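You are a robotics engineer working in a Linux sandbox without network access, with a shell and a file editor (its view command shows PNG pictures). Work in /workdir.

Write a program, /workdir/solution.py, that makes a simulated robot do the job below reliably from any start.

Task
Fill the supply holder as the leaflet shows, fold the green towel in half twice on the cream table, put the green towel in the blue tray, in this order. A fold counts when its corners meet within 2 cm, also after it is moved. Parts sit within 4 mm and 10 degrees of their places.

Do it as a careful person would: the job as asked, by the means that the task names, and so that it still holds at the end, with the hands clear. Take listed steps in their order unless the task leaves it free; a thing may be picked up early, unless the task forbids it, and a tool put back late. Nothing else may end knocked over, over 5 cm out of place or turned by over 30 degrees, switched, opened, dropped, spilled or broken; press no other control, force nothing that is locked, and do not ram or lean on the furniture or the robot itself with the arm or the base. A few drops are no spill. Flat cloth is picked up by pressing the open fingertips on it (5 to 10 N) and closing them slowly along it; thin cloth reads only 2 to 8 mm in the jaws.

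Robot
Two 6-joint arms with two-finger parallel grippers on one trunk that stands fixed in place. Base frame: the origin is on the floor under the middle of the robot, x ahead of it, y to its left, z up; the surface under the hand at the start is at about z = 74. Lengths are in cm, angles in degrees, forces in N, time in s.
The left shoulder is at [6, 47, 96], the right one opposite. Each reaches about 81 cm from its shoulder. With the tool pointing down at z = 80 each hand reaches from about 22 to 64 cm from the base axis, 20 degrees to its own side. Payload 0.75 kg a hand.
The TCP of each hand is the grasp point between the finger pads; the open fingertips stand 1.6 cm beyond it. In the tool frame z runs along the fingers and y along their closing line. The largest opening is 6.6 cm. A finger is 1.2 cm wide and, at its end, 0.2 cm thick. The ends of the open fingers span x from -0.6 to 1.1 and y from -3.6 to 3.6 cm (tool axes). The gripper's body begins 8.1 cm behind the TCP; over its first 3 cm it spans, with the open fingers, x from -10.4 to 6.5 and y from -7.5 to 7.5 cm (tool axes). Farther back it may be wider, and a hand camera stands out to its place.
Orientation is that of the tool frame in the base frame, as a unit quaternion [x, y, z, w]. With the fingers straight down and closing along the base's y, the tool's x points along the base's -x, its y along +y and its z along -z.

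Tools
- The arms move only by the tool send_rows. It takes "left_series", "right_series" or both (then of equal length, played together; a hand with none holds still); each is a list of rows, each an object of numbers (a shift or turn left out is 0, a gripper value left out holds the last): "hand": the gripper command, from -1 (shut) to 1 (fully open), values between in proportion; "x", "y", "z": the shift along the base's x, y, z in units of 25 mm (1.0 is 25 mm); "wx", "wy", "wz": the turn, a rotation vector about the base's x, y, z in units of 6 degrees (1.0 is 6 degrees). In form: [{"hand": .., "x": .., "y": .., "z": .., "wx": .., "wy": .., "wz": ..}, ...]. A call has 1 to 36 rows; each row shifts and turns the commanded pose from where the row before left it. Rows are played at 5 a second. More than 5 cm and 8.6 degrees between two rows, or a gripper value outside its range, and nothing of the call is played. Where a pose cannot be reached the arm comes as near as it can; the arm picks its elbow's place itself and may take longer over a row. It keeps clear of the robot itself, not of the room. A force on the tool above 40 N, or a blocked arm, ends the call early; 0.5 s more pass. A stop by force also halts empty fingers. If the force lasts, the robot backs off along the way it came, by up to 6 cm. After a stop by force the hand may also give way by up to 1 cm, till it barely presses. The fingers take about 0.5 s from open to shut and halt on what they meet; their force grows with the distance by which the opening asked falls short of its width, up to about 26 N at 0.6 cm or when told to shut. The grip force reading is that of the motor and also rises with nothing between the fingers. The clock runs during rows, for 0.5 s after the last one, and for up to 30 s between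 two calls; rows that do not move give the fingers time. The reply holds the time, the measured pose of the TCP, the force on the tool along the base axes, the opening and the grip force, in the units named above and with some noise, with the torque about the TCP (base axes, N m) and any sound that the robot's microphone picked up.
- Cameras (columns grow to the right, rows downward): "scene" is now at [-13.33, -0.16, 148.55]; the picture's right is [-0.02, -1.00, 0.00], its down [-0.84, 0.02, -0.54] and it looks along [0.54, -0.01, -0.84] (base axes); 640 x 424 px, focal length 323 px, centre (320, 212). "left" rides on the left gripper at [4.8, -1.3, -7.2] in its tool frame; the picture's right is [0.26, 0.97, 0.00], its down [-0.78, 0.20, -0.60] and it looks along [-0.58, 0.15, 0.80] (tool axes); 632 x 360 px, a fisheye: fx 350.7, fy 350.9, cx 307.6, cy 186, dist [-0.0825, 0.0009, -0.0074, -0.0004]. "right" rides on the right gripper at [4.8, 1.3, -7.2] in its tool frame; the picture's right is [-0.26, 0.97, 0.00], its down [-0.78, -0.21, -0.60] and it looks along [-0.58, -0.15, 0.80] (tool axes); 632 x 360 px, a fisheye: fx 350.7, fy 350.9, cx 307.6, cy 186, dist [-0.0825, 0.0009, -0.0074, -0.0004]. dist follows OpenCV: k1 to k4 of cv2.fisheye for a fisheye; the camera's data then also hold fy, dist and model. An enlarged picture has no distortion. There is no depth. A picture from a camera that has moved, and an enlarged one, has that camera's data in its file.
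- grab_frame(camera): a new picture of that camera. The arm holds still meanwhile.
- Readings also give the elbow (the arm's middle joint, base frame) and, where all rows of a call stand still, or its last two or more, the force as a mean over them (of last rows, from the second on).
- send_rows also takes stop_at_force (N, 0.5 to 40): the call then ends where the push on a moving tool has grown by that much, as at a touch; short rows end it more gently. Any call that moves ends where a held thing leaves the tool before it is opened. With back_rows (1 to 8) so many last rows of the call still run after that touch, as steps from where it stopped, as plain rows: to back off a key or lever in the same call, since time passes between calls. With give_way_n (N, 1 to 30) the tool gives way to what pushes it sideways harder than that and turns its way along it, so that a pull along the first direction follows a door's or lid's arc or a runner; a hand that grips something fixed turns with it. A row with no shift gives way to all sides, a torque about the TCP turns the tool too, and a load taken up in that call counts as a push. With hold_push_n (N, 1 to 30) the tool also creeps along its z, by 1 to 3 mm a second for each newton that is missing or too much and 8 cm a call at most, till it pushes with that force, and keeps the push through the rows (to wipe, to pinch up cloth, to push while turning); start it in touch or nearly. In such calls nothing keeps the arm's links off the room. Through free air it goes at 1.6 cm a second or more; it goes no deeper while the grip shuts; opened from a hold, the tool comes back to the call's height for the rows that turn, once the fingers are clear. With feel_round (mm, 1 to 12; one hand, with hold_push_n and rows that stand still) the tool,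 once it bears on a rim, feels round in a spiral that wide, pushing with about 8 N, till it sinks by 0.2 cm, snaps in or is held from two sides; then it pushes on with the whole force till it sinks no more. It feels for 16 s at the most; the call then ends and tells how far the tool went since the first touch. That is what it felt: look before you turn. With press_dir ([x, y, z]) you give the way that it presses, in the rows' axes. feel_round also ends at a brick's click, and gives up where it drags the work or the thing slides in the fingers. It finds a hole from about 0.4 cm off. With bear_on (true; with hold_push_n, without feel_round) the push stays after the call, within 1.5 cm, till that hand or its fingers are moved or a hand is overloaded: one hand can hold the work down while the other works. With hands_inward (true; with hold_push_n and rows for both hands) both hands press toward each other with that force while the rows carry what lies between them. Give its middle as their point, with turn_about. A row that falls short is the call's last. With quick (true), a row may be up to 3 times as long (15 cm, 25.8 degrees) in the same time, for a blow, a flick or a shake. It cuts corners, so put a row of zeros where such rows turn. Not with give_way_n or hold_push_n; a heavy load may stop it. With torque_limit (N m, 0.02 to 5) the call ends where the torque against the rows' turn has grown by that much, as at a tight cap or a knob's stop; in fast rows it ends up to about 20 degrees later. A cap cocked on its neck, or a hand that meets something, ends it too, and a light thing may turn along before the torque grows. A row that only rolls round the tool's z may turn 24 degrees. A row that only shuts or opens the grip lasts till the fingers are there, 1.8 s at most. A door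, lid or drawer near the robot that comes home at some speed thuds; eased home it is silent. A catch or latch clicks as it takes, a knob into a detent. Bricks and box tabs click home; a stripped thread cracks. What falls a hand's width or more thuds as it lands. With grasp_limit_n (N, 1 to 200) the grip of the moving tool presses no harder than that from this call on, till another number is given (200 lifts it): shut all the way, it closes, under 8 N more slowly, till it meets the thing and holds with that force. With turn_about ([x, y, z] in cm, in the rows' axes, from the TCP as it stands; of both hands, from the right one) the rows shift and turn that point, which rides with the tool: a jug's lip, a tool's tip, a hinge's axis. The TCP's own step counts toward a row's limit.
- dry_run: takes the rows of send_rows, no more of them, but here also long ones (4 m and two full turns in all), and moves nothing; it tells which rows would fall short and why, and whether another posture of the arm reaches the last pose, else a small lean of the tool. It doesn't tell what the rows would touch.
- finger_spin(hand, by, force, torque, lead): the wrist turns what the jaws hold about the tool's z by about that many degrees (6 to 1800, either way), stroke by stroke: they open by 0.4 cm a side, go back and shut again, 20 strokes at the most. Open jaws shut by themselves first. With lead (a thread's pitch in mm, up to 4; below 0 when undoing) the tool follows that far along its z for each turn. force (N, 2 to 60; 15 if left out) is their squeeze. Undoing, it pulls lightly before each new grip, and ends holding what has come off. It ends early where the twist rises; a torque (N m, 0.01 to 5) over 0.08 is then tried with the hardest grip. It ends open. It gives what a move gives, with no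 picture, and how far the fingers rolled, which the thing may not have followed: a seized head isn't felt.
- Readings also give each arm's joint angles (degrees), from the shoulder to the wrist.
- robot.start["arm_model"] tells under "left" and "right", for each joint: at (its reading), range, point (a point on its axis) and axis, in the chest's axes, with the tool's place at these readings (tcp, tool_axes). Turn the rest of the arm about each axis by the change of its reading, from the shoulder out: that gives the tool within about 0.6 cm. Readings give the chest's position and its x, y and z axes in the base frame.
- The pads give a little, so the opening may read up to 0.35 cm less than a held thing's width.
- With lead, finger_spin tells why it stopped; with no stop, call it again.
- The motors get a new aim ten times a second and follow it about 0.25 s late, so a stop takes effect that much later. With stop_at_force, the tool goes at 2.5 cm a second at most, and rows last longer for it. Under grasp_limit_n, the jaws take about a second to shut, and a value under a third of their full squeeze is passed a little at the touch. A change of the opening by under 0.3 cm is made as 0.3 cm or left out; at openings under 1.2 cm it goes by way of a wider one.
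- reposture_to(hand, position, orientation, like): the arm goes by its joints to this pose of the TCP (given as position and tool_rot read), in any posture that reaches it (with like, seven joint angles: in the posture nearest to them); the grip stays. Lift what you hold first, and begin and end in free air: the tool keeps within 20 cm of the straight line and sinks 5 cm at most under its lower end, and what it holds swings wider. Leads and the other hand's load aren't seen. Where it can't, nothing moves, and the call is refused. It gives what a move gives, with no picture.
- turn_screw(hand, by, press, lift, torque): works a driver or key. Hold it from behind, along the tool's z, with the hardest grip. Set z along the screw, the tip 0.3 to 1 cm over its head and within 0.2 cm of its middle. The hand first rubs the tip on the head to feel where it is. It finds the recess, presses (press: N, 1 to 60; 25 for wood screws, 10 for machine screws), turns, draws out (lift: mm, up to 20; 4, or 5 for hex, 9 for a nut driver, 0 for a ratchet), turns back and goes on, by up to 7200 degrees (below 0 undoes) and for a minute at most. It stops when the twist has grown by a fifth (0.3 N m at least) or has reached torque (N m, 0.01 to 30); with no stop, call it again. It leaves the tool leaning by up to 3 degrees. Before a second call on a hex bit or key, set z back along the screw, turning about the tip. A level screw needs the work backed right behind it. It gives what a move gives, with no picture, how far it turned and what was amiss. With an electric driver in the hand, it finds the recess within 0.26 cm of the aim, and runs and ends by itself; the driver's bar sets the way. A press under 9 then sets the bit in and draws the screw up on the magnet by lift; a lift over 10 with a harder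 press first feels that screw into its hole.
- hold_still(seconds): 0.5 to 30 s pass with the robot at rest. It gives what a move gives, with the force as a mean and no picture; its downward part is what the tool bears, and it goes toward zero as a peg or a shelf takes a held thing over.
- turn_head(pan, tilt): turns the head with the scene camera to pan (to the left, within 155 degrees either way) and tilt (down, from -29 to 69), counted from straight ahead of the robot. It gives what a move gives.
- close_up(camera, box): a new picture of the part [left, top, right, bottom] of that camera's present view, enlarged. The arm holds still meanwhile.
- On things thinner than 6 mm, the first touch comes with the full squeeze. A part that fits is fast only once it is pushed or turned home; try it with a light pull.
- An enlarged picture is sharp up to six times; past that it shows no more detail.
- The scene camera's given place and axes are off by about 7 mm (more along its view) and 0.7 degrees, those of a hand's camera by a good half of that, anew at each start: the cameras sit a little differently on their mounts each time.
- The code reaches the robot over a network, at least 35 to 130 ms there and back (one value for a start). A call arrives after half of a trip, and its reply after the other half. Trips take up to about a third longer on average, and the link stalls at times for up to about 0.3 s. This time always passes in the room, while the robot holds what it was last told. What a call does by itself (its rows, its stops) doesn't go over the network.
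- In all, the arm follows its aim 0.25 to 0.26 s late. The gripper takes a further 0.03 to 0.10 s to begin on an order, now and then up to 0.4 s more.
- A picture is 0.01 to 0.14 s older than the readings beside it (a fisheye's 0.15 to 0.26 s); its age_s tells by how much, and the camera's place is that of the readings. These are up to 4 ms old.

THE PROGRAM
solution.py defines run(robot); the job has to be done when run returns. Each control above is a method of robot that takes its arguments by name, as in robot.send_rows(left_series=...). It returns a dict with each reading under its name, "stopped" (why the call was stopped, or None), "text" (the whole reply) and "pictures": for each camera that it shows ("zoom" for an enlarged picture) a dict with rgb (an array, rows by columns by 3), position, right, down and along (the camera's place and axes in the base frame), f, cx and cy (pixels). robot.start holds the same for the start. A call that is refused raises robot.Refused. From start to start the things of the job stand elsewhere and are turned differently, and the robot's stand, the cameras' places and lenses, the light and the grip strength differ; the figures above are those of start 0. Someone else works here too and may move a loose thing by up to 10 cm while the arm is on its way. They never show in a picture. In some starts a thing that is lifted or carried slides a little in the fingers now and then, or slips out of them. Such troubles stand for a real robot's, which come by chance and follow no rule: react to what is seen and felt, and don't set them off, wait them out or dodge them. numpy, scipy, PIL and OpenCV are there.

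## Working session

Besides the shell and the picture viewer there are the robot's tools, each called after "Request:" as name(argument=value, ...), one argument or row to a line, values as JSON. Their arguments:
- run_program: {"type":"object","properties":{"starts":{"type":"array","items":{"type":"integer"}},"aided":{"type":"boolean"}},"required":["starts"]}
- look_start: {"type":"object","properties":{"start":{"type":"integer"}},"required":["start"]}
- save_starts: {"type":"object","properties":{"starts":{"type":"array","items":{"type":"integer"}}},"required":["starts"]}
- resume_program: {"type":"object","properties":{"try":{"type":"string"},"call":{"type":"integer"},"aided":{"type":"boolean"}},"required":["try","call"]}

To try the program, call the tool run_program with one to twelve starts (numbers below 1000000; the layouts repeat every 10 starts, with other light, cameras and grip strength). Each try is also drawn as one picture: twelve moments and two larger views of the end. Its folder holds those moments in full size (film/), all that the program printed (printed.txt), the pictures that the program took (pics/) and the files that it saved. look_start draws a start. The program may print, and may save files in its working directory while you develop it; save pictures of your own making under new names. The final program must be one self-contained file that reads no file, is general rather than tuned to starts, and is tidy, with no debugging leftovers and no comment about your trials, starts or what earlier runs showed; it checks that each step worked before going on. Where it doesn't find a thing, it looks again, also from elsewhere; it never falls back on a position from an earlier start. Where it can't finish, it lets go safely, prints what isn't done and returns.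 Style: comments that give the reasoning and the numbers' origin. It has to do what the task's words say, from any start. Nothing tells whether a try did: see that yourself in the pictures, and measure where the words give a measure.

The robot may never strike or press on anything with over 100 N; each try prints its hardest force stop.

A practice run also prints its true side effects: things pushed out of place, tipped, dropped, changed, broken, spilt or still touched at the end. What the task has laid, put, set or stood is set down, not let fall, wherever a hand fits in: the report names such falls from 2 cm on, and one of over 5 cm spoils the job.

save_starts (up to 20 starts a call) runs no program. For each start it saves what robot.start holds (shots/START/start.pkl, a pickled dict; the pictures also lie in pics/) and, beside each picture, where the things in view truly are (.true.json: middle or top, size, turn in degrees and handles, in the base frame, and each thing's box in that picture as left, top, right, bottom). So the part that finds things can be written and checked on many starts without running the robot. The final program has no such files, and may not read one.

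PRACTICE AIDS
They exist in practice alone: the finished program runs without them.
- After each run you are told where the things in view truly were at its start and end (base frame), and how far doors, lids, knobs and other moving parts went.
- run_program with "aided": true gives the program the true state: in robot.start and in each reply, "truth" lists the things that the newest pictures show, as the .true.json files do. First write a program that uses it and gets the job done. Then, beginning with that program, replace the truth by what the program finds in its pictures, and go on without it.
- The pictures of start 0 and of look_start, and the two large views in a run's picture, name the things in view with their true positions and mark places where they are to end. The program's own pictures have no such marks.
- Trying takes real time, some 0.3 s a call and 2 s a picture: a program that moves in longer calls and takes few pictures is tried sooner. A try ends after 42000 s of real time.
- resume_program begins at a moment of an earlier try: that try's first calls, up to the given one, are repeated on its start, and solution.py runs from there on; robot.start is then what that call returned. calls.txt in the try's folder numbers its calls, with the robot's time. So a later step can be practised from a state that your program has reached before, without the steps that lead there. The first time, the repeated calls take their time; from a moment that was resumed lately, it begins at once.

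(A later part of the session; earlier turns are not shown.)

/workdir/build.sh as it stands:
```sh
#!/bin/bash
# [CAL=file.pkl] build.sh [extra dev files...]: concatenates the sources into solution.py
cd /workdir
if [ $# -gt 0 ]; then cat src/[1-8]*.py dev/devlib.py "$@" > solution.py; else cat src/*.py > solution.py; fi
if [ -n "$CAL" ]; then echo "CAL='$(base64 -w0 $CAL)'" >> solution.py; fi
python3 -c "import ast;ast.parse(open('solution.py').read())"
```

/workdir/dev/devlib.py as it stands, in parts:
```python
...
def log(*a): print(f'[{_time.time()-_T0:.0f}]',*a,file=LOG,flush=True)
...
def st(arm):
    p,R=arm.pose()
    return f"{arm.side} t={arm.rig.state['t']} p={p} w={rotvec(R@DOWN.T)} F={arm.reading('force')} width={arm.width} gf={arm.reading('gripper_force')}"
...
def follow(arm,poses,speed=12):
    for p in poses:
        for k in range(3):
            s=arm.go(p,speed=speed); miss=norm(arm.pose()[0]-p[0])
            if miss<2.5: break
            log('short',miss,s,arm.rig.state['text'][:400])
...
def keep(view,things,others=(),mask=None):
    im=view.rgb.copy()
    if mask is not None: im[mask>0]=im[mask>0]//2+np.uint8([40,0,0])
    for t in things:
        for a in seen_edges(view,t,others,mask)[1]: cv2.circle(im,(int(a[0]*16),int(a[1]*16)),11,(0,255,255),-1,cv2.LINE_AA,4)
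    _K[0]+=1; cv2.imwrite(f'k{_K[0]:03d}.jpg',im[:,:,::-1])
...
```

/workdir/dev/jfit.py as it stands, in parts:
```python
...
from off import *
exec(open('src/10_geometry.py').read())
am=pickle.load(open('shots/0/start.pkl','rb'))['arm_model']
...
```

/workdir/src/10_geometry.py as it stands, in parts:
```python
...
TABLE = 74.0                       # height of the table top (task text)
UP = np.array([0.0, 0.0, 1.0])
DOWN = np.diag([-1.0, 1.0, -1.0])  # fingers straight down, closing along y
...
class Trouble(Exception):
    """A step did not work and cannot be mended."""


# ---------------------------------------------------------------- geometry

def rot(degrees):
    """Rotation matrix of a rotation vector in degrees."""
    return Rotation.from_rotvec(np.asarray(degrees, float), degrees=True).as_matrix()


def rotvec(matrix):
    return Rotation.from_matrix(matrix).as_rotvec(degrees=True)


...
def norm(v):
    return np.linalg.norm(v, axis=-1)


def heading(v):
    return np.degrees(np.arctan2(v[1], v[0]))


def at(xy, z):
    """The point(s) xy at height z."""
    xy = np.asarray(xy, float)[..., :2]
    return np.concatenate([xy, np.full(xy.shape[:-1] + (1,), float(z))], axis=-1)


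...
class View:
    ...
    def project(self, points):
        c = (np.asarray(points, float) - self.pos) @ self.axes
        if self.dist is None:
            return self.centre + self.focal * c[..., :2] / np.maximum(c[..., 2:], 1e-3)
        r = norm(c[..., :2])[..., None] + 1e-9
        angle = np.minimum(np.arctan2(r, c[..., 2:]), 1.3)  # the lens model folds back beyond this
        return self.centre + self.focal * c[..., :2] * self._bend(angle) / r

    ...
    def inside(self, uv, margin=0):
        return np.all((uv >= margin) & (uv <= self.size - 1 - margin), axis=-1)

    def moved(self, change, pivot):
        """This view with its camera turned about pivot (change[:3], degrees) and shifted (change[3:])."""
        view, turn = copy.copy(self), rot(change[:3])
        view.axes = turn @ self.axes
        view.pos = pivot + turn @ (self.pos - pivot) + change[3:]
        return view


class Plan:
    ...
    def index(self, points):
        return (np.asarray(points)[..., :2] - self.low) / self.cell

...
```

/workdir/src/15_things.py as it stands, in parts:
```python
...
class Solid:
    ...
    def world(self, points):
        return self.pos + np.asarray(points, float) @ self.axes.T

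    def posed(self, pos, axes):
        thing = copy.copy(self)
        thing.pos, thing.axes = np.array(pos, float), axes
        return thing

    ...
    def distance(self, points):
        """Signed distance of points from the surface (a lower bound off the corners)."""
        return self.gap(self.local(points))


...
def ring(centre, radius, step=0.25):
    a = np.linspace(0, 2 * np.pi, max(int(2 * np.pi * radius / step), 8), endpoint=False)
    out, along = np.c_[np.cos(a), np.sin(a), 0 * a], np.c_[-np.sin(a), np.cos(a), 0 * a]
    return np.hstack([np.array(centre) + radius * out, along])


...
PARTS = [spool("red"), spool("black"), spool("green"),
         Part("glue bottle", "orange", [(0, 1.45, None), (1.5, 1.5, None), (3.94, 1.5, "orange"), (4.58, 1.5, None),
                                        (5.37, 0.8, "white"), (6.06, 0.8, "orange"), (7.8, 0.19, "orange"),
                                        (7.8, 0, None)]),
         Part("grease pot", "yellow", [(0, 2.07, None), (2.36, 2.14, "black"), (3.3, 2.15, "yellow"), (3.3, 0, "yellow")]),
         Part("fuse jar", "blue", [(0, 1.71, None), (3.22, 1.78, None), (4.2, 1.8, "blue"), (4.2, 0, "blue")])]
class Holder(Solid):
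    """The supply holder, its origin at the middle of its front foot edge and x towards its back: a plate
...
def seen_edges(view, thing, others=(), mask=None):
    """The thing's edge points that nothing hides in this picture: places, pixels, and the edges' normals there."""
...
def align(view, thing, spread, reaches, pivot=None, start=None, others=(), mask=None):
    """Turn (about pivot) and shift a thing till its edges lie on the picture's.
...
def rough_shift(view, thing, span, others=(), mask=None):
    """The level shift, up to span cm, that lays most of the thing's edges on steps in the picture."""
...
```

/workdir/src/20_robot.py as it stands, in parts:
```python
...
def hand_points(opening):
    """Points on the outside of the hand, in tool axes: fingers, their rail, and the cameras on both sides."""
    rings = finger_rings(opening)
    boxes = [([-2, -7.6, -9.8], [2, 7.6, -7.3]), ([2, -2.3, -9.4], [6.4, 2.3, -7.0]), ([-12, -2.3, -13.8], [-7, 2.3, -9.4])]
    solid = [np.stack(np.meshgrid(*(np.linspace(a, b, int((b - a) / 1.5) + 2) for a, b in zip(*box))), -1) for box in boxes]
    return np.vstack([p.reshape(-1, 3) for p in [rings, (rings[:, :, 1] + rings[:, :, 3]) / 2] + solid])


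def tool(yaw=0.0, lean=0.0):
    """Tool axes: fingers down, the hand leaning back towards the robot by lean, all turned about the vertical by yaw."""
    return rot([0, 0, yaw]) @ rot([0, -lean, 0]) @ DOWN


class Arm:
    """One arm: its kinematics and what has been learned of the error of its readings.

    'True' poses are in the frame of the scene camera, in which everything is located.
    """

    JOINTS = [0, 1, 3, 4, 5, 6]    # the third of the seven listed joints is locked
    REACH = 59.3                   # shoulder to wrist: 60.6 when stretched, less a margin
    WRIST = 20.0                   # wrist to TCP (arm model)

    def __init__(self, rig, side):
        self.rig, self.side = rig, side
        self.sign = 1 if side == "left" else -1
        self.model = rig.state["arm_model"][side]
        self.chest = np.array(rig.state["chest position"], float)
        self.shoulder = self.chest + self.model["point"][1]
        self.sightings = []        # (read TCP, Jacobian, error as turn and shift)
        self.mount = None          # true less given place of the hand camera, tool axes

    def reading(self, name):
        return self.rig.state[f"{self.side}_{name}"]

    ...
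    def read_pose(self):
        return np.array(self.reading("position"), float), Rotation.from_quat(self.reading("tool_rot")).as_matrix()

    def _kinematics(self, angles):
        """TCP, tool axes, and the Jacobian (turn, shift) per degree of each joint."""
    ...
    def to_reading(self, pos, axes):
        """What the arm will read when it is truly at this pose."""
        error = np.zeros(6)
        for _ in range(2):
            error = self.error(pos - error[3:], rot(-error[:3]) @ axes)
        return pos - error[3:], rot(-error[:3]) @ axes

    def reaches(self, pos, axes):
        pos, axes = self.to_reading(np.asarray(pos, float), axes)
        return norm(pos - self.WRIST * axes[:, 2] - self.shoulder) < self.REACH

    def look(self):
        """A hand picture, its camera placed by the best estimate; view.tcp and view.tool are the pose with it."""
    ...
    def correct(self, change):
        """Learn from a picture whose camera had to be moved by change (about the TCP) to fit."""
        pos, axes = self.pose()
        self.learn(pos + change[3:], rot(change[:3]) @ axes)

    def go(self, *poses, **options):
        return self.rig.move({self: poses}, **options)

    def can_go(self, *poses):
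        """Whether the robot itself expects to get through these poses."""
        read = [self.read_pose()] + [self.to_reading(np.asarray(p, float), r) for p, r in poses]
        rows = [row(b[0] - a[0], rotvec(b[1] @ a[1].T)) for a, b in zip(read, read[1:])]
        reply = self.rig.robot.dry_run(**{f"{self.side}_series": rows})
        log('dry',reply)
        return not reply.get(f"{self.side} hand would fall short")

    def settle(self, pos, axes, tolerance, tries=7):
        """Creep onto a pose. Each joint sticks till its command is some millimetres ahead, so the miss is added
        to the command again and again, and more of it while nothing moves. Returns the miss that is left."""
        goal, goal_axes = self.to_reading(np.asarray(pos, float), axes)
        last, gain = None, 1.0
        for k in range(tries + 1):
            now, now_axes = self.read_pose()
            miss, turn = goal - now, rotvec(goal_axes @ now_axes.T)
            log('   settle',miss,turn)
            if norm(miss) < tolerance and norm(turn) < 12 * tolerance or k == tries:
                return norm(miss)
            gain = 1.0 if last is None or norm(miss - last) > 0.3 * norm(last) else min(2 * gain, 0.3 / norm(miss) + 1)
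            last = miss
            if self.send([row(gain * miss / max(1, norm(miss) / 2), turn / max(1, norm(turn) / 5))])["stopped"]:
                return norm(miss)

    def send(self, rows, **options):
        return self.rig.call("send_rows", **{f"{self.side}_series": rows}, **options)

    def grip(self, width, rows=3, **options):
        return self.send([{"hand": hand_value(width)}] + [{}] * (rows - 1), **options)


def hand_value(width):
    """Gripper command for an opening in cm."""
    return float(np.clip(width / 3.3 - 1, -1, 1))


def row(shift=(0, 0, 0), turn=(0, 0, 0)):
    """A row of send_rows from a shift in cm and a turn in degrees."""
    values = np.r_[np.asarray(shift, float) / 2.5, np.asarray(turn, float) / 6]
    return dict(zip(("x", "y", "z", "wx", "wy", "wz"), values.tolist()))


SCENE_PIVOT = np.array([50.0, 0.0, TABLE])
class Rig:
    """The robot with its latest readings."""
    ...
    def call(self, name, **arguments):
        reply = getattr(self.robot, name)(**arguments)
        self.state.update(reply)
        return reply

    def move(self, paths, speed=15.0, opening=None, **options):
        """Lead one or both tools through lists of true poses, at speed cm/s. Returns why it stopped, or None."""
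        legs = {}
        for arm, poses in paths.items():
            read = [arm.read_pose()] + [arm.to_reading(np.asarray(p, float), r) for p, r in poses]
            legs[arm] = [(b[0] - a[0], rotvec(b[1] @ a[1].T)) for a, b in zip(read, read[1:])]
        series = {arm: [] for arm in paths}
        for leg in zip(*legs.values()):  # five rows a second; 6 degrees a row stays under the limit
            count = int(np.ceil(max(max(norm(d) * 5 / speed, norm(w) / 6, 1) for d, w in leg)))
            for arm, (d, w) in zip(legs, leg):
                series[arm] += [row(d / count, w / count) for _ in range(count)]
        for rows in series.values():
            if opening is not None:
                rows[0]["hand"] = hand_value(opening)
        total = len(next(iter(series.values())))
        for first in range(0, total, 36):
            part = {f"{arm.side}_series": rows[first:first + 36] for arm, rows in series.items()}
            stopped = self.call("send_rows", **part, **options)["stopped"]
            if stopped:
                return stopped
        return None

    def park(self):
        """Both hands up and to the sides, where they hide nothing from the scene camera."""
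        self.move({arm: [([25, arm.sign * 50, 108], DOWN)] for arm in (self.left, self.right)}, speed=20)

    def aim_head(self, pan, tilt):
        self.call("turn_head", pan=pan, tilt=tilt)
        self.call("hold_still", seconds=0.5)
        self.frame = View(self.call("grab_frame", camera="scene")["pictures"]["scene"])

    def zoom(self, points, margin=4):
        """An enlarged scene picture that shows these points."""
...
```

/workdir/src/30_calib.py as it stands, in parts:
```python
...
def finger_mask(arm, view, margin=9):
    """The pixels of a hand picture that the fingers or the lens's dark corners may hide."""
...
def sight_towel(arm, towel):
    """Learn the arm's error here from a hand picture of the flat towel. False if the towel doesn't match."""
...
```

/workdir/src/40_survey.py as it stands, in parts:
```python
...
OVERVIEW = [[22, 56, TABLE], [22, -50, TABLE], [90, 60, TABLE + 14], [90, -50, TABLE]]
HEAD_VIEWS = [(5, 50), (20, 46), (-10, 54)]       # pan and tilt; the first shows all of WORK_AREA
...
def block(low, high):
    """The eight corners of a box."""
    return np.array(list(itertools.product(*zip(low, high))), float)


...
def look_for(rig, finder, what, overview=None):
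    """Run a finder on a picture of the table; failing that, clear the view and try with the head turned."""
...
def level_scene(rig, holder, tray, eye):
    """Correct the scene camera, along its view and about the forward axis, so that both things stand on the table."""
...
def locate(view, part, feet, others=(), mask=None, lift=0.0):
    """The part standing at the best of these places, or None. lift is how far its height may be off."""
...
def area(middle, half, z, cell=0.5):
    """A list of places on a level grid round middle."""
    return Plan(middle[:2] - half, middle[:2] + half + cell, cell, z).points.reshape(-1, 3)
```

```bash
cd /workdir; python3 - <<'E'
import re
s=open('src/20_robot.py').read()
s=s.replace('''    WRIST = 20.0                   # wrist to TCP (arm model)
''','''    WRIST = 20.0                   # wrist to TCP (arm model)
    # Degrees that each joint's command has to go back before friction lets the joint follow. Measured by
    # reversing them, and taken a little low so as not to overshoot; the shoulder's holds at 50 cm of reach.
    PLAY = np.array([0.35, 1.35, 0.9, 0.4, 0.25, 0.3])
''')
s=s.replace('''        self.mount = None          # true less given place of the hand camera, tool axes
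''','''        self.mount = None          # true less given place of the hand camera, tool axes
        self.lead = np.zeros(6)    # where each joint's command stands in its play, from -1 to 1
''')
a=s.index('    def can_go(self'); b=s.index('    def send(self')
s=s[:a]+'''    def can_go(self, *poses):
        """Whether the robot itself expects to get through these poses."""
        reply = self.rig.robot.dry_run(**{f"{self.side}_series": [row(leg) for leg in self.legs(poses)]})
        return not reply.get(f"{self.side} hand would fall short")

    def legs(self, poses):
        """The (turn, shift) from each of these true poses to the next, beginning where the tool is."""
        read = [self.read_pose()] + [self.to_reading(np.asarray(p, float), r) for p, r in poses]
        return [np.r_[rotvec(b[1] @ a[1].T), b[0] - a[0]] for a, b in zip(read, read[1:])]

    def rows(self, steps):
        """Rows for these steps (turn, shift), with the play added for each joint that reverses."""
        angles, rows = np.array(self.reading("joint angles"), float), []
        for step in steps:
            tcp, _, jacobian = self._kinematics(angles)
            turns = np.linalg.solve(jacobian.T @ jacobian + 1e-5 * np.eye(6), jacobian.T @ step).clip(-20, 20)
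            angles[self.JOINTS] += turns
            cross = np.clip(self.lead + np.clip(turns / 0.08, -1, 1), -1, 1) - self.lead
            self.lead += cross
            play = self.PLAY * [1, norm((tcp - self.shoulder)[:2]) / 50, 1, 1, 1, 1]
            rows.append(row(step + jacobian @ (cross * play / 2)))
        return rows

    def nudge(self, point, goal, tolerance):
        """Bring a point of the tool (tool axes) over goal with the wrist alone, whose play is the smallest.

        Half a centimetre tilts the tool by under two degrees, and shoulder and elbow stay ready to go on down.
        """
        for _ in range(5):
            tcp, axes = self.pose()
            miss = (goal - tcp - axes @ point)[:2]
            log('   nudge',miss)
            if norm(miss) < tolerance:
                return
            wrist = self._kinematics(np.array(self.reading("joint angles"), float))[2][:, 3:5]
            moves = wrist[3:] + np.radians(np.cross(wrist[:3].T, axes @ point)).T
            turns = np.linalg.lstsq(moves[:2], miss, rcond=0.1)[0].clip(-3, 3)
            self.send(self.rows([wrist @ turns / 2] * 2))

'''+s[b:]
s=s.replace('''def row(shift=(0, 0, 0), turn=(0, 0, 0)):
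    """A row of send_rows from a shift in cm and a turn in degrees."""
    values = np.r_[np.asarray(shift, float) / 2.5, np.asarray(turn, float) / 6]
    return dict(zip(("x", "y", "z", "wx", "wy", "wz"), values.tolist()))''','''def row(step):
    """A row of send_rows from a turn in degrees and a shift in cm."""
    return dict(zip(("wx", "wy", "wz", "x", "y", "z"), (np.asarray(step, float) / np.repeat([6, 2.5], 3)).tolist()))''')
a=s.index('        legs = {}\n'); b=s.index('        for rows in series.values():')
s=s[:a]+'''        steps = {arm: [] for arm in paths}
        for legs in zip(*(arm.legs(poses) for arm, poses in paths.items())):
            # Five rows a second; 3.4 cm and 6 degrees a row leave room for the play under the rows' limit.
            count = int(np.ceil(max(max(norm(leg[3:]) * 5 / min(speed, 17), norm(leg[:3]) / 6, 2) for leg in legs)))
            for arm, leg in zip(paths, legs):
                steps[arm] += [leg / count] * count
        series = {arm: arm.rows(steps[arm]) for arm in paths}
'''+s[b:]
open('src/20_robot.py','w').write(s)
s=open('src/10_geometry.py').read()
s=s.replace('''    """A step did not work and cannot be mended."""
''','''    """A step did not work and cannot be mended."""


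class Setback(Exception):
    """An attempt did not work; the hand is empty and free to try again."""
''')
open('src/10_geometry.py','w').write(s)
E
cat > src/50_fill.py <<'E'

# ---------------------------------------------------------------- filling the holder

PAD = np.array([0.12, 0.0, 0.7])   # the middle of the finger pads, tool axes
GRIP = 15                          # N: holds the parts against the push into their seats and spares the bottle


class Filler:
    """Puts the parts into the holder with the left hand."""

    def __init__(self, rig, holder, leaflet, seats):
        self.rig, self.arm, self.holder, self.leaflet, self.seats = rig, rig.left, holder, leaflet, seats
        self.parts = {}      # by name, where last seen
        self.seated = set()

    def seat(self, part):
        """Where the part's foot belongs."""
        return self.holder.world([*self.seats[part.name][:2], Holder.FLOOR])

    def others(self, part):
        return [p for name, p in self.parts.items() if name != part.name]

    def survey(self):
        view = self.rig.zoom(self.holder.pos + block([-26, -16, 0], [16, 24, 6]))
        feet = area(self.holder.pos, 28, TABLE)
        feet = feet[view.inside(view.project(feet))]
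        for part in PARTS:
            if part.name not in self.seated:
                found = locate(view, part, feet)
                log(part.name,found and found.pos)
                if found:
                    self.parts[part.name] = found

    @staticmethod
    def grip_height(part):
        """Of the pads over the part's foot: the fingertips have to stay above the rail when it is in a pocket."""
        return 1.9 if part.name.endswith("spool") else 2.7

    @staticmethod
    def opening(part):
        return min(2 * part.radius + 2.0, 6.5)

    def grasp_pose(self, part, foot, axes):
        return foot + UP * self.grip_height(part) - axes @ PAD, axes

    @staticmethod
    def clearance(pose, points, obstacles):
        return min(thing.distance(pose[0] + points @ pose[1].T).min() for thing in obstacles)

    def plans(self, part):
        """Tool axes for picking the part up and for setting it down, the roomiest pairs first.

        Both have the same lean, so that the part stays upright; a lean also gives reach.
        """
        obstacles, found = self.others(part) + [self.holder, self.leaflet], []
        front = heading(self.holder.axes[:, 0])
        for lean in (10, 15, 20, 25, 0):
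            choices = []
            for foot, opening, yaws in ((part.pos, self.opening(part), range(-100, 101, 10)),
                                        (self.seat(part), 2 * part.radius + 0.9, range(-40, 41, 10))):
                poses = {yaw: self.grasp_pose(part, foot, tool(front + yaw, lean)) for yaw in yaws}
                choices.append([(min(self.clearance(pose, hand_points(opening), obstacles), 1.0) - 0.004 * abs(yaw), pose[1])
                                for yaw, pose in poses.items() if self.arm.reaches(pose[0] + UP * 5, pose[1])])
            found += [(min(a, b) + 0.3 * (a + b) - 0.01 * abs(lean - 10), pick, place)
                      for (a, pick), (b, place) in itertools.product(*choices)]
        found.sort(key=lambda plan: -plan[0])
        log('plans',[(round(s,2),rotvec(a@DOWN.T).round(),rotvec(b@DOWN.T).round()) for s,a,b in found[:1]])
        return [plan[1:] for plan in found]

    def travel(self, pos, axes, held=None, opening=None):
        """Up, across and down, no higher than is needed to clear the things on the way by 1.5 cm."""
        now, now_axes = self.arm.pose()
        points, obstacles = hand_points(opening or self.arm.width), list(self.parts.values())
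        if held:
            points = np.vstack([points, held.world(ring([0, 0, 0], held.radius, 1.0)[:, :3]), held.pos])
            obstacles = self.others(held)
        turn, shares = rotvec(axes @ now_axes.T), np.linspace(0, 1, int(norm(pos - now)) + 4)
        way = np.vstack([at(now + t * (pos - now), 0) + points @ (rot(t * turn) @ now_axes).T for t in shares])
        height = min(now[2], pos[2])
        while min(thing.distance(way + UP * height).min() for thing in obstacles + [self.holder]) < 1.5:
            height += 0.5
        stopped = self.arm.go((at(now, max(height, now[2])), now_axes), (at(pos, max(height, pos[2])), axes), (pos, axes),
                              speed=17, opening=opening)
        log(' travel',round(height-TABLE,1),self.arm.pose()[0]-pos,stopped)
        self.check_grip(held)
        if norm(self.arm.pose()[0] - pos) > 2:   # the high corner of the way was just out of reach
            self.arm.go((pos, axes), speed=10)

    def check_grip(self, held):
        if held and abs(self.arm.width - 2 * held.radius) > 0.8:
            raise Setback(f"the {held.name} is not in the fingers")

    def sight_holder(self, view, others, span):
        """Learn the arm's error here from the holder's edges in a hand picture; returns the corrected picture."""
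        mask = finger_mask(self.arm, view)
        start = rough_shift(view, self.holder, span, others, mask)
        spread = np.array([1.5, 1.5, 1.5, 0.5, 0.5, 0.4]) * span
        change, share = align(view, self.holder, spread, (12, 8, 5, 3, 2, 2), view.tcp, start, others, mask)
        log(' holder',change,round(share,2),len(seen_edges(view,self.holder,others,mask)[0]))
        keep(view,[self.holder.moved(change,view.tcp)]+others[-1:],others[:-1],mask)
        if share < 0.4:
            return False
        self.arm.correct(-change)
        return True

    def sight_held(self, view, held):
        """The held part in tool axes, from a hand picture; None if it doesn't show where it should."""
        part = held.posed(view.tcp + view.tool @ held.pos, view.tool @ held.axes)
        mask = finger_mask(self.arm, view, 5)
        pivot = part.world([0, 0, self.grip_height(part)])
        change, share = align(view, part, [3, 3, 0, 0.3, 0.3, 0.3], (20, 14, 9, 6, 4, 3, 2), pivot, others=[self.holder], mask=mask)
        part = part.moved(change, pivot)
        log(' held',change,round(share,2),part.axes[:,2])
        return part.posed(view.tool.T @ (part.pos - view.tcp), view.tool.T @ part.axes)

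    def in_room(self, held):
        tcp, axes = self.arm.pose()
        return held.posed(tcp + axes @ held.pos, axes @ held.axes)

    def pick(self, part):
        """Take the part up; returns it in tool axes, and the tool axes for setting it down."""
        arm = self.arm
        pick, place = self.plans(part)[0]
        above = at(self.grasp_pose(part, part.pos, pick)[0], TABLE + part.height + 3.5)
        self.travel(above, pick, opening=self.opening(part))
        view = arm.look()
        mask = finger_mask(arm, view)
        seen = locate(view, part, area(part.pos, 3, TABLE, 0.4), self.others(part), mask, lift=0.4)
        log(' seen',seen and seen.pos-part.pos)
        keep(view,[seen or part],[],mask)
        if seen is None:
            raise Setback(f"the {part.name} is no longer where it was")
        pos, _ = self.grasp_pose(part, seen.pos, pick)
        arm.go((at(pos, above[2] - 1), pick), (pos + UP, pick), speed=10)
        log(' over',arm.pose()[0]-pos)
        arm.go((pos, pick), speed=5)
        log(' at',arm.pose()[0]-pos)
        arm.nudge(PAD, seen.pos, 0.2)
        tcp, axes = arm.pose()
        arm.grip(0, rows=5, grasp_limit_n=GRIP)
        log(' grip',st(arm),arm.pose()[0]-pos)
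        held = seen.posed(axes.T @ (seen.pos - tcp) * [1, 0, 1], axes.T)
        self.check_grip(held)
        return held, place

    def sight(self, held):
        view = self.arm.look()
        held = self.sight_held(view, held)
        self.sight_holder(view, self.others(held) + [self.in_room(held)], 0.6)
        log(' foot',self.in_room(held).pos-self.seat(held),'true',tfoot(self.rig,held))
        return held

    def place(self, held, axes):
        arm, seat = self.arm, self.seat(held)
        rim = (Holder.PEG_TOP if held.name.endswith("spool") else Holder.RAIL_TOP) - Holder.FLOOR
        self.travel(seat + UP * (rim + 1.5) - axes @ held.pos, axes, held)
        for k in range(4):
            held = self.sight(held)
            part = self.in_room(held)
            miss = part.pos - seat - UP * rim
            if norm(miss[:2]) < 0.1 and miss[2] < 0.8:
                break
            if norm(miss[:2]) > 0.6 or miss[2] > 0.8:
                axes = rot(np.degrees(np.cross(part.axes[:, 2], UP))) @ arm.pose()[1]
                arm.go((seat + UP * (rim + 0.5) - axes @ held.pos, axes), speed=4)
            arm.nudge(held.pos, seat, 0.05)
        push = dict(hold_push_n=4, press_dir=[0, 0, -1])
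        r=arm.send([{}] * int(6 + 3 * rim), **push)
        log(' pressed',self.in_room(held).pos-seat,arm.reading('force'),r['stopped'])
        if self.in_room(held).pos[2] - seat[2] > 0.5:
            r=arm.send([{}] * 5, feel_round=4, **push)
            log(' felt',self.in_room(held).pos-seat,arm.reading('force'),r['text'][:500])
        held = self.sight(held)
        arm.grip(2 * held.radius + 0.9, rows=3)
        tcp, now = arm.pose()
        arm.go((tcp + UP * (held.height - self.grip_height(held) + 2.5), now), speed=10)
        self.parts[held.name] = held.posed(seat, np.eye(3))
        self.seated.add(held.name)

    def fill(self):
        for part in PARTS:
            log('==',part.name)
            for _ in range(3):
                try:
                    self.place(*self.pick(self.parts[part.name]))
                    break
                except Setback as setback:
                    log('SETBACK',setback)
                    tcp, axes = self.arm.pose()
                    self.arm.go((at(tcp, max(tcp[2], TABLE + 13)), axes), opening=6.5)
                    self.rig.park()
                    self.survey()
E
cat >> dev/devlib.py <<'E'
def tfoot(rig,part):
    t=next((t for t in rig.state.get('truth',[]) if all(w in t['name'] for w in part.name.split())),None)
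    return t and (np.array(t['centre'])-[0,0,part.height/2+74.57],t['tilt'])
E
cat > dev/exp18.py <<'E'
def run(robot):
    rig=Rig(robot); rig.park(); rig.aim_head(*HEAD_VIEWS[0]); o=rig.zoom(OVERVIEW)
    holder,tray=level_scene(rig,look_for(rig,find_holder,'holder',o),look_for(rig,find_tray,'tray',o),o.pos)
    o=o.moved(rig.scene_error,SCENE_PIVOT)
    seats,leaflet=look_for(rig,find_leaflet,'leaflet',o); edge=look_for(rig,find_table_edge,'edge',o); towel=look_for(rig,find_towel,'towel',o)
    log(rig.scene_error,holder.pos,tray.pos,leaflet.pos,leaflet.half,edge,towel.middle)
    F=Filler(rig,holder,leaflet,seats); F.survey(); A=rig.left
    A.go((at(towel.middle+[-10,12,0],90),DOWN),speed=20); sight_towel(A,towel)
    p=holder.world([0,0,12]); A.go((p,tool(0,10)))
    F.sight_holder(A.look(),list(F.parts.values()),1.4)
    F.fill()
    rig.park(); rig.zoom(holder.pos+block([-2,-12,0],[14,12,8]))
    for part in PARTS: log(part.name,tfoot(rig,part))
E
./build.sh dev/exp18.py
```

```text
(no output)
```

Request:
run_program(
  starts=[101,102,104,107],
  aided=true,
)

```text
start 101: the program ran to its end; ended at 230 s after 162 calls; force stops 0; side effects: none; picture: runs/029_start101/film.png
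truly, at the start (base frame, cm): green wire spool middle [42.2, 47.9, 75.5], turned -106.0 degrees; red wire spool middle [43.5, 39.5, 75.5], turned 169.0 degrees; black wire spool middle [41.1, 29.8, 75.5], turned 156.0 degrees; glue bottle middle [32.7, 34.9, 77.9], turned -107.0 degrees; blue fuse jar middle [29.2, 43.0, 76.1], turned 176.0 degrees; yellow grease pot middle [32.2, 53.2, 75.6], turned 138.0 degrees; green towel middle [50.4, 0.6, 74.1], its own corners [[35.0, 20.6, 74.1], [37.2, -19.4, 74.1], [64.9, -19.0, 74.1], [62.7, 21.1, 74.1]], 100% lying open; cream table top [60.0, 1.5, 74.0], turned -90.0 degrees; towel tray top [45.0, -33.0, 74.4], turned -90.0 degrees; leaflet middle [76.0, 32.2, 87.3], turned -95.0 degrees; blue tray middle [45.0, -33.0, 75.7], turned -90.0 degrees
truly, at the end (base frame, cm): green wire spool middle [58.3, 28.7, 76.3], turned -106.0 degrees; red wire spool middle [58.2, 43.1, 76.3], turned 169.0 degrees; black wire spool middle [58.3, 35.9, 76.3], turned 158.0 degrees; glue bottle middle [52.0, 43.2, 78.7], turned -106.0 degrees; blue fuse jar middle [51.7, 35.9, 77.4], turned 171.0 degrees; yellow grease pot middle [52.0, 28.7, 76.4], turned 138.0 degrees; green towel middle [50.4, 0.6, 74.1], its own corners [[35.0, 20.6, 74.1], [37.2, -19.4, 74.1], [64.9, -19.0, 74.1], [62.7, 21.1, 74.1]], 100% lying open; cream table top [60.0, 1.5, 74.0], turned -90.0 degrees; towel tray top [45.0, -33.0, 74.4], turned -90.0 degrees; blue tray middle [45.0, -33.0, 75.7], turned -90.0 degrees

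start 102: the program ran to its end; ended at 295 s after 210 calls; force stops 0; side effects: none; picture: runs/029_start102/film.png
truly, at the start (base frame, cm): green wire spool middle [55.9, 51.4, 75.5], turned 69.0 degrees; red wire spool middle [49.5, 28.3, 75.5], turned -66.0 degrees; black wire spool middle [38.4, 42.5, 75.5], turned -151.0 degrees; glue bottle middle [38.4, 33.8, 77.9], turned 65.0 degrees; blue fuse jar middle [33.7, 53.8, 76.1], turned 80.0 degrees; yellow grease pot middle [43.2, 53.1, 75.6], turned -28.0 degrees; green towel middle [51.9, 0.5, 74.1], its own corners [[34.6, 18.9, 74.1], [40.8, -20.8, 74.1], [68.3, -17.5, 74.1], [62.1, 22.1, 74.1]], 100% lying open; cream table top [65.0, 1.5, 74.0], turned -90.0 degrees; towel tray top [50.0, -33.0, 74.4], turned -90.0 degrees; blue tray middle [50.0, -33.0, 75.7], turned -90.0 degrees
truly, at the end (base frame, cm): green wire spool middle [63.1, 28.8, 76.3], turned 71.0 degrees; red wire spool middle [63.1, 43.2, 76.3], turned -50.0 degrees; black wire spool middle [63.3, 36.0, 76.3], turned -156.0 degrees; glue bottle middle [57.0, 43.1, 78.7], turned 65.0 degrees; blue fuse jar middle [56.5, 35.7, 77.2], turned 90.0 degrees; yellow grease pot middle [57.0, 28.7, 76.4], turned -25.0 degrees; green towel middle [51.9, 0.5, 74.1], its own corners [[34.6, 18.9, 74.1], [40.8, -20.8, 74.1], [68.3, -17.5, 74.1], [62.1, 22.1, 74.1]], 100% lying open; cream table top [65.0, 1.5, 74.0], turned -90.0 degrees; towel tray top [50.0, -33.0, 74.4], turned -90.0 degrees

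start 104: the program ran to its end; ended at 250 s after 164 calls; force stops 0; side effects: none; picture: runs/029_start104/film.png
truly, at the start (base frame, cm): green wire spool middle [44.1, 29.9, 75.5], turned 84.0 degrees; red wire spool middle [34.8, 27.6, 75.5], turned 148.0 degrees; black wire spool middle [34.0, 43.8, 75.5], turned 72.0 degrees; glue bottle middle [42.9, 53.7, 77.9], turned -149.0 degrees; blue fuse jar middle [55.1, 51.4, 76.1], turned 86.0 degrees; yellow grease pot middle [30.4, 36.1, 75.6], turned 148.0 degrees; green towel middle [47.6, -1.1, 74.1], its own corners [[31.8, 18.6, 74.1], [34.8, -21.4, 74.1], [62.5, -20.4, 74.1], [59.5, 19.6, 74.1]], 100% lying open; cream table top [60.0, 1.5, 74.0], turned -90.0 degrees; towel tray top [45.0, -33.0, 74.4], turned -90.0 degrees; blue tray middle [45.0, -33.0, 75.7], turned -90.0 degrees
truly, at the end (base frame, cm): green wire spool middle [58.3, 28.7, 76.3], turned 84.0 degrees; red wire spool middle [58.3, 43.2, 76.3], turned 147.0 degrees; black wire spool middle [58.2, 35.9, 76.3], turned 85.0 degrees; glue bottle middle [50.0, 43.3, 77.7], turned -117.0 degrees; blue fuse jar middle [51.9, 36.0, 76.9], turned 85.0 degrees; yellow grease pot middle [52.1, 28.7, 76.4], turned 148.0 degrees; green towel middle [47.6, -1.1, 74.1], its own corners [[31.8, 18.6, 74.1], [34.8, -21.4, 74.1], [62.5, -20.4, 74.1], [59.5, 19.6, 74.1]], 100% lying open; cream table top [60.0, 1.5, 74.0], turned -90.0 degrees; towel tray top [45.0, -33.0, 74.4], turned -90.0 degrees; blue tray middle [45.0, -33.0, 75.7], turned -90.0 degrees

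start 107: the program ran to its end; ended at 238 s after 161 calls; force stops 0; side effects: none; picture: runs/029_start107/film.png
truly, at the start (base frame, cm): green wire spool middle [46.6, 47.4, 75.5], turned 171.0 degrees; red wire spool middle [42.5, 29.0, 75.5], turned -100.0 degrees; black wire spool middle [51.5, 30.7, 75.5], turned -166.0 degrees; glue bottle middle [49.1, 37.0, 77.9], turned -175.0 degrees; blue fuse jar middle [42.7, 37.4, 76.1], turned 32.0 degrees; yellow grease pot middle [62.8, 51.9, 75.6], turned 32.0 degrees; green towel middle [52.9, -1.1, 74.1], its own corners [[37.3, 18.7, 74.1], [40.0, -21.3, 74.1], [67.6, -20.5, 74.1], [65.0, 19.5, 74.1]], 100% lying open; cream table top [70.0, 1.5, 74.0], turned -90.0 degrees; towel tray top [55.0, -33.0, 74.4], turned -90.0 degrees; blue tray middle [55.0, -33.0, 75.7], turned -90.0 degrees
truly, at the end (base frame, cm): green wire spool middle [68.3, 28.7, 76.3], turned 176.0 degrees; red wire spool middle [68.3, 43.2, 76.3], turned -103.0 degrees; black wire spool middle [68.2, 35.9, 76.3], turned 150.0 degrees; glue bottle middle [58.5, 43.1, 77.5], turned -83.0 degrees; blue fuse jar middle [61.9, 35.8, 77.4], turned 38.0 degrees; yellow grease pot middle [62.1, 28.7, 76.4], turned 34.0 degrees; green towel middle [52.9, -1.1, 74.1], its own corners [[37.3, 18.7, 74.1], [40.0, -21.3, 74.1], [67.6, -20.5, 74.1], [65.0, 19.5, 74.1]], 100% lying open; cream table top [70.0, 1.5, 74.0], turned -90.0 degrees; towel tray top [55.0, -33.0, 74.4], turned -90.0 degrees
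```

```bash
cd /workdir; cut -c1-420 runs/029_start101/log.txt | grep -v '^\[[0-9]*\]    nudge' | head -120
```

```text
[25] [-0.82  0.    0.   -0.02  0.    0.02] [49.67 37.34 74.  ] [ 46.  -32.4  74. ] [67.96 35.17 74.  ] 21.840965998763757 25.75 [50.7   1.35 74.1 ]
[26] red spool [44.08 40.77 74.  ]
[26] black spool [41.68 31.02 74.  ]
[26] green spool [42.77 49.22 74.  ]
[27] glue bottle [33.2 36.1 74. ]
[27] grease pot [32.61 54.47 74.  ]
[27] fuse jar [29.6  44.17 74.  ]
[47] sight left 0.9476209 [ 1.64 -0.64 -4.07  0.43  1.17  0.16] [-0.12  0.22  0.04]
[65]  holder [-0.05 -0.1   0.1  -0.52 -0.3   0.19] 0.72 502
[65] == red spool
[66] plans [(np.float64(1.35), array([  0., -10.,   0.]), array([  0., -10.,   0.]))]
[74]  travel 6.5 [-0.1   0.06  0.18] None
[79]  seen [ 0.1  -0.04 -0.05]
[83]  over [0.08 0.12 1.15]
[86]  at [-0.1  -0.14 -0.1 ]
[94]  grip left t=27.4 p=[44.24 40.55 76.47] w=[ -0.38 -10.06   0.25] F=[-2.1, 0.1, -0.2] width=4.26 gf=12.9 [ 0.07 -0.18 -0.09]
[101]  travel 8.5 [-0.35 -0.22 -0.74] None
[107]  held [ 0.12  0.19 -0.   -0.22  0.    0.01] 0.73 [ 0.02 -0.    1.  ]
[107]  holder [ 0.   -0.13  0.13 -0.22 -0.1   0.03] 0.94 103
[107]  foot [-0.46 -0.14  4.16] true (array([57.9 , 43.1 ,  4.23]), 1)
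[128]  held [-0.06 -0.01  0.    0.01 -0.03  0.  ] 0.75 [-0.   -0.01  1.  ]
[128]  holder [-0.15 -0.05 -0.06 -0.04 -0.03  0.  ] 0.92 90
[128]  foot [ 0.07 -0.04  4.07] true (array([58.4 , 43.2 ,  4.13]), 0)
[144]  pressed [ 0.1  -0.13  2.02] [-3.7, 0.1, 3.9] None
[170]  felt [ 0.06 -0.08  1.76] [1.1, -0.3, 3.7] t: 48.1
left_position: [58.69, 43.29, 78.94]
left_tool_rot: [-0.039, 0.995, -0.019, 0.091]
left_force: [1.1, -0.3, 3.7]
left_mean force: [-3.49, 0.09, 5.75]
left_ft_torque: [-0.01, 0.15, -0.03]
left_grip_width: 4.2
left_gripper_force: 15.4
left_joint angles: [3.6, 40.5, 0.0, 82.5, 1.5, 46.5, 7.1]
left_elbow: [30.0, 45.5, 114.89]
right_position: [25.13, -50.1, 110.05]
right_tool_rot: [0.002, 1.0, 0.018, 0.007]
right_force: [0.8, -0.3, 1.3]
right_mean force: [0.61, 0.18, -0.05]
right_ft_torque: [0
[176]  held [-0.24  3.1   0.    0.11 -0.04  0.02] 0.43 [0.05 0.   1.  ]
[176]  holder [-0.06  0.05  0.01 -0.04 -0.05  0.02] 0.83 84
[176]  foot [ 0.06 -0.11  1.76] true (array([58.3 , 43.1 ,  1.83]), 9)
[183] == black spool
[183] plans [(np.float64(1.35), array([  0., -10.,   0.]), array([  0., -10.,   0.]))]
[191]  travel 7.5 [-0.02 -0.06  1.03] None
[195]  seen [ 0.11 -0.04  0.  ]
[198]  over [0.   0.03 0.99]
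[201]  at [ 0.05  0.07 -0.03]
[210]  grip left t=61.4 p=[42.15 30.94 76.58] w=[  0.19 -10.22   0.4 ] F=[-0.6, 1.1, 2.2] width=4.31 gf=12.1 [ 0.36 -0.04 -0.04]
[224]  travel 8.6 [-0.5   0.05 -0.74] None
[229]  held [ 0.05  0.39 -0.   -0.27 -0.04  0.02] 0.76 [0.02 0.01 1.  ]
[229]  holder [ 0.22 -0.15  0.15 -0.07  0.02  0.06] 0.9 152
[229]  foot [-0.8  -0.01  4.15] true (array([57.5 , 36.  ,  4.23]), 1)
[258]  held [ 0.08 -0.12  0.   -0.    0.02 -0.06] 0.68 [ 0.01 -0.01  1.  ]
[258]  holder [ 0.14 -0.07  0.13 -0.04  0.04  0.  ] 0.89 139
[258]  foot [0.03 0.05 4.1 ] true (array([58.3 , 36.  ,  4.23]), 1)
[273]  pressed [0.18 0.02 2.19] [-1.6, 0.7, 3.3] None
[311]  felt [ 0.1  -0.05  0.11] [-2.2, 1.2, 2.3] t: 86.9
left_position: [58.9, 36.02, 77.41]
left_tool_rot: [-0.04, 0.995, -0.014, 0.09]
left_force: [-2.2, 1.2, 2.3]
left_mean force: [-2.97, 0.87, 4.69]
left_ft_torque: [-0.09, -0.05, -0.01]
left_grip_width: 4.26
left_gripper_force: 14.6
left_joint angles: [12.1, 44.3, 0.0, 78.5, -1.5, 46.8, 17.7]
left_elbow: [30.7, 41.72, 113.3]
right_position: [25.12, -50.08, 110.02]
right_tool_rot: [0.002, 1.0, 0.018, 0.007]
right_force: [-0.3, -0.7, -0.3]
right_mean force: [0.14, -0.14, 0.21]
right_ft_torqu
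[317]  held [ 0.4   0.22  0.   -0.05  0.01  0.07] 0.76 [ 0.   -0.01  1.  ]
[317]  holder [-0.01  0.09  0.   -0.01 -0.01  0.06] 0.9 104
[317]  foot [ 0.04 -0.03  0.15] true (array([58.3 , 36.  ,  0.23]), 1)
[322] == green spool
[323] plans [(np.float64(1.35), array([  0., -10.,   0.]), array([  0., -10.,   0.]))]
[331]  travel 7.5 [ 0.2  -0.12  1.21] None
[335]  seen [ 0.17 -0.01 -0.08]
[338]  over [0.08 0.02 1.07]
[341]  at [0.04 0.01 0.02]
[349]  grip left t=99.8 p=[42.89 49.23 76.43] w=[ -0.07 -10.16   0.08] F=[0.1, 0.4, 5.9] width=4.22 gf=13.1 [-0.06  0.02 -0.1 ]
[360]  travel 8.4 [ 0.02  0.4  -0.79] None
[364]  held [-0.03  0.02  0.    0.08 -0.03  0.15] 0.75 [ 0.02 -0.02  1.  ]
[364]  holder [-0.18 -0.11  0.01 -0.08  0.04  0.08] 0.85 111
[364]  foot [0.13 0.39 4.23] true (array([58.4 , 29.2 ,  4.33]), 1)
[390]  held [-0.09 -0.2   0.   -0.01  0.01 -0.01] 0.61 [0.   0.01 1.  ]
[390]  holder [-0.15 -0.07  0.02 -0.02  0.03  0.03] 0.84 105
[390]  foot [-0.02 -0.08  4.05] true (array([58.3 , 28.7 ,  4.13]), 1)
[404]  pressed [ 0.6  -0.39  3.55] [1.9, 0.3, 5.9] None
[443]  felt [ 0.05 -0.1   0.16] [-0.2, 0.4, 1.5] t: 125.1
left_position: [58.47, 28.83, 77.38]
left_tool_rot: [-0.042, 0.994, -0.025, 0.096]
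left_force: [-0.2, 0.4, 1.5]
left_mean force: [-0.94, 0.42, 4.53]
left_ft_torque: [0.01, 0.03, -0.02]
left_grip_width: 4.22
left_gripper_force: 13.3
left_joint angles: [19.6, 46.5, 0.0, 74.4, -1.9, 47.9, 25.5]
left_elbow: [30.39, 38.3, 112.28]
right_position: [25.13, -50.07, 110.02]
right_tool_rot: [0.002, 1.0, 0.018, 0.008]
right_force: [1.0, 0.5, -0.3]
right_mean force: [0.05, -0.01, 0.03]
right_ft_torq
[449]  held [ 0.14  1.25 -0.    0.01  0.01 -0.01] 0.72 [0.01 0.02 1.  ]
[449]  holder [ 0.12  0.01  0.03 -0.03 -0.    0.03] 0.92 78
[449]  foot [ 0.03 -0.09  0.13] true (array([58.3 , 28.7 ,  0.23]), 1)
[456] == glue bottle
[457] plans [(np.float64(0.89), array([0., 0., 0.]), array([0., 0., 0.]))]
[464]  travel 7.4 [0.62 0.02 1.61] None
[468]  seen [ 0.16 -0.   -0.03]
[472]  over [-0.12 -0.    1.19]
[474]  at [ 0.04 -0.09 -0.  ]
[480]  grip left t=138.5 p=[33.64 35.93 77.28] w=[-0.16  0.06 -0.22] F=[-2.5, 1.8, 2.5] width=2.89 gf=13.4 [ 0.16 -0.17 -0.09]
[487]  travel 6.8 [-0.2  -0.04 -0.6 ] None
[492]  held [-0.01  0.27  0.   -0.14 -0.02  0.13] 0.61 [ 0.02 -0.    1.  ]
[492]  holder [ 0.28 -0.4   0.32 -0.13 -0.03  0.02] 0.79 166
[492]  foot [-0.33 -0.04  2.19] true (array([51.7 , 43.1 ,  2.23]), 1)
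[515]  held [-0.05 -0.04  0.    0.03  0.03 -0.  ] 0.62 [-0.  0.  1.]
```

```bash
cd /workdir; for r in runs/029*; do echo $r; grep -E '^\[.*(==|pressed|felt|SETB)|^\[.*(spool|bottle|pot|jar) \(' $r/log.txt | cut -c1-90 | sed 's/^\[[0-9]*\]//' | tr -s ' ' | tr '\n' ' ' | sed 's/==/\n==/g'; echo; done; grep -A22 'felt' runs/029_start101/log.txt | head -0; grep nudge runs/029_start101/log.txt | sed 's/^\[[0-9]*\] *nudge//' | tr '\n' ' '; cat runs/029_start101/printed.txt; tail -5 runs/029_start101/calls.txt | cut -c1-300
```

```text
runs/029_start101
 
== red spool  pressed [ 0.1 -0.13 2.02] [-3.7, 0.1, 3.9] None  felt [ 0.06 -0.08 1.76] [1.1, -0.3, 3.7] t: 48.1  
== black spool  pressed [0.18 0.02 2.19] [-1.6, 0.7, 3.3] None  felt [ 0.1 -0.05 0.11] [-2.2, 1.2, 2.3] t: 86.9  
== green spool  pressed [ 0.6 -0.39 3.55] [1.9, 0.3, 5.9] None  felt [ 0.05 -0.1 0.16] [-0.2, 0.4, 1.5] t: 125.1  
== glue bottle  pressed [0.09 0.03 0.13] [-3.3, -1.1, 8.4] None  
== grease pot  pressed [ 0.11 -0.13 0.03] [-2.7, 1.8, 10.3] None  
== fuse jar  pressed [ 0.33 -0.11 1.22] [-3.8, 1.7, 6.1] None  felt [-0.09 -0.12 0.74] [-0.7, 0.3, 1.8] t: 222.9  red spool (array([58.2 , 43.1 , 0.23]), 0)  black spool (array([58.3 , 35.9 , 0.23]), 0)  green spool (array([58.3 , 28.7 , 0.23]), 0)  glue bottle (array([52. , 43.2 , 0.23]), 0)  grease pot (array([52. , 28.7 , 0.18]), 0)  fuse jar (array([51.7 , 35.9 , 0.73]), 25) 
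runs/029_start102
 
== red spool  pressed [0.73 0.14 3.47] [4.6, 0.1, 6.4] None  felt [ 0.41 -0.03 2.2 ] [-5.5, 0.4, -0.4] t: 66.9  
== black spool  pressed [0.44 0.06 2.29] [-5.8, 2.3, 6.7] None  felt [0.72 0. 1.47] [-3.5, 0.3, 0.3] t: 109.7  
== green spool  pressed [ 0.54 -0.23 3.46] [-2.2, 1.8, 5.3] None  felt [ 0.11 -0.02 1.8 ] [-4.9, 2.7, -0.3] t: 152.6  
== glue bottle  pressed [ 0.01 -0.02 1.24] [-2.2, 0.2, 5.7] None  felt [0.06 0.02 0.17] [0.5, -0.2, 2.1] t: 187.7  
== grease pot  pressed [ 0.23 -0.09 0.75] [-4.7, 1.5, 5.7] None  felt [-0.14 0.16 0.4 ] [-8.5, -0.1, 5.8] t: 233.4  
== fuse jar  pressed [ 0.73 -0.04 1.14] [-3.0, 0.1, 9.4] None  felt [ 0.32 -0.1 0.6 ] [-0.7, -0.3, 2.0] t: 287.4  red spool (array([63.1 , 43.2 , 0.23]), 0)  black spool (array([63.3 , 36. , 0.23]), 0)  green spool (array([63.1 , 28.8 , 0.23]), 0)  glue bottle (array([57. , 43.1 , 0.23]), 0)  grease pot (array([57. , 28.7 , 0.18]), 0)  fuse jar (array([56.5 , 35.7 , 0.53]), 65) 
runs/029_start104
 
== red spool  pressed [ 0.59 -0.04 3.5 ] [-3.9, 0.5, 5.2] None  felt [0.14 0.01 0.05] [-2.2, 0.8, 1.4] t: 64.5  
== black spool  pressed [ 0.65 -0.04 3.45] [-1.6, 0.7, 5.5] None  felt [0.73 0.03 2.95] [-2.7, -0.2, 0.7] t: 110.5  
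== green spool  pressed [ 0.06 -0.04 0.05] [-3.1, 0.6, 7.3] None  
== glue bottle  pressed [ 0.73 -0.08 1.33] [-3.0, 0.5, 9.5] None  felt [ 0.02 -0.17 0.72] [1.4, 0.1, 4.3] t: 180.7  
== grease pot  pressed [ 0.15 -0.03 0. ] [-4.9, 1.4, 10.1] None  
== fuse jar  pressed [0.04 0.07 0.93] [-4.0, 0.6, 5.7] None  felt [0.03 0.15 0.09] [0.7, -0.9, 4.5] t: 243.2  red spool (array([58.3 , 43.2 , 0.23]), 0)  black spool (array([58.2 , 35.9 , 0.23]), 0)  green spool (array([58.3 , 28.7 , 0.23]), 0)  glue bottle (array([50. , 43.3 , -0.77]), 70)  grease pot (array([52.1 , 28.7 , 0.18]), 0)  fuse jar (array([51.9 , 36. , 0.23]), 0) 
runs/029_start107
 
== red spool  pressed [ 0.39 -0.04 2.43] [-2.5, -0.1, 2.3] None  felt [ 0.13 -0.07 0.15] [6.3, -0.8, 1.8] t: 50.8  
== black spool  pressed [ 0.04 -0.05 0.3 ] [-3.1, 0.4, 2.1] None  
== green spool  pressed [ 0.31 -0.02 0.04] [-4.5, 2.1, 6.9] None  
== glue bottle  pressed [ 0.81 -0.05 1.28] [-1.0, 0.3, 6.7] None  felt [ 0.21 -0.09 0.65] [-0.7, -0.3, 0.1] t: 151.9  
== grease pot  SETBACK the grease pot is no longer where it was  pressed [ 0.1 -0.19 0. ] [-6.5, 0.8, 8.7] None  
== fuse jar  pressed [ 0.65 -0.19 1.09] [2.4, -0.8, 7.1] None  felt [ 0.19 -0.15 0.48] [-3.0, 0.2, 0.4] t: 230.3  red spool (array([68.3 , 43.2 , 0.23]), 0)  black spool (array([68.2 , 35.9 , 0.23]), 0)  green spool (array([68.3 , 28.7 , 0.23]), 0)  glue bottle (array([58.5 , 43.1 , -0.97]), 90)  grease pot (array([62.1 , 28.7 , 0.18]), 0)  fuse jar (array([61.9 , 35.8 , 0.73]), 28) 
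 [0.11 0.15]  [0.46 0.14]  [ 0.07 -0.11]  [-0.03 -0.06]  [-0.03 -0.06]  [0.18 0.01]  [-0.04 -0.07]  [-0.34 -0.08]  [-0.09  0.04]  [0.01 0.07]  [-0.05 -0.04]  [0.12 0.14]  [-0.04 -0.01]  [-0.17 -0.1 ]  [-0.02  0.05]  [0.01 0.06]  [ 0.15 -0.06]  [-0.08 -0.04]  [-0.04  0.09]  [-0.01  0.1 ]  [0.05 0.06]  [0.06 0.01]  [ 0.04 -0.23]  [0.04 0.08]  [0.   0.02]  [-0.09 -0.24]  [0.04 0.04]  [0.03 0.1 ]  [ 0.03 -0.06]  [ 0.18 -0.08]  [0.05 0.1 ]  [-0.11 -0.07]  [0.13 0.07]  [ 0.07 -0.11]  [-0.14  0.03]  [-0.03 -0.  ]  [-0.07 -0.27]  [-0.06  0.17]  [-0.02  0.1 ]  [ 0.04 -0.04]  [-0.17 -0.09]  [0.06 0.12]  [-0.03  0.02] 158 223.9 s grab_frame
159 225.5 s send_rows
160 226.5 s send_rows
161 229.4 s send_rows
162 229.5 s close_up
```

```bash
cd /workdir; cat > dev/exp21.py <<'E'
def run(robot):
    rig=Rig(robot); A=rig.left; R=tool(0,12)
    A.go((np.array([55,36,92.]),R),(np.array([55,36,88.]),R),speed=17); rig.call('hold_still',seconds=1)
    for j in (3,4):
        out=[]
        for s in (.3,.3,.3,-.3,-.3,-.3,.15,.15,.15,.15,-.6,.6):
            J=A._kinematics(np.array(A.reading('joint angles')))[2]; x=J[:,j]*s
            p0=A.read_pose()[0]; A.send([row(x/2)]*2); p1=A.read_pose()[0]
            rig.call('hold_still',seconds=0.7); p2=A.read_pose()[0]
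            log(j,x[3:],p1-p0,p2-p1)
    for k in range(5):
        p0=A.read_pose()[0]; A.send([row([0,0,0,0,0,-.2])]*2); p1=A.read_pose()[0]; log('down',p1-p0)
    p0=A.read_pose()[0]; A.send([{}]*3,hold_push_n=4,press_dir=[0,0,-1]); p1=A.read_pose()[0]; log('push',p1-p0)
    p0=A.read_pose()[0]; A.send([{}]*3,hold_push_n=4,press_dir=[0,0,-1]); p1=A.read_pose()[0]; log('push',p1-p0)
    for k in range(2):
        p0=A.read_pose()[0]; A.send([row([0,0,0,0,0,-.2])]*2,stop_at_force=5); p1=A.read_pose()[0]; log('down',p1-p0)
E
./build.sh dev/exp21.py
```

```text
(no output)
```

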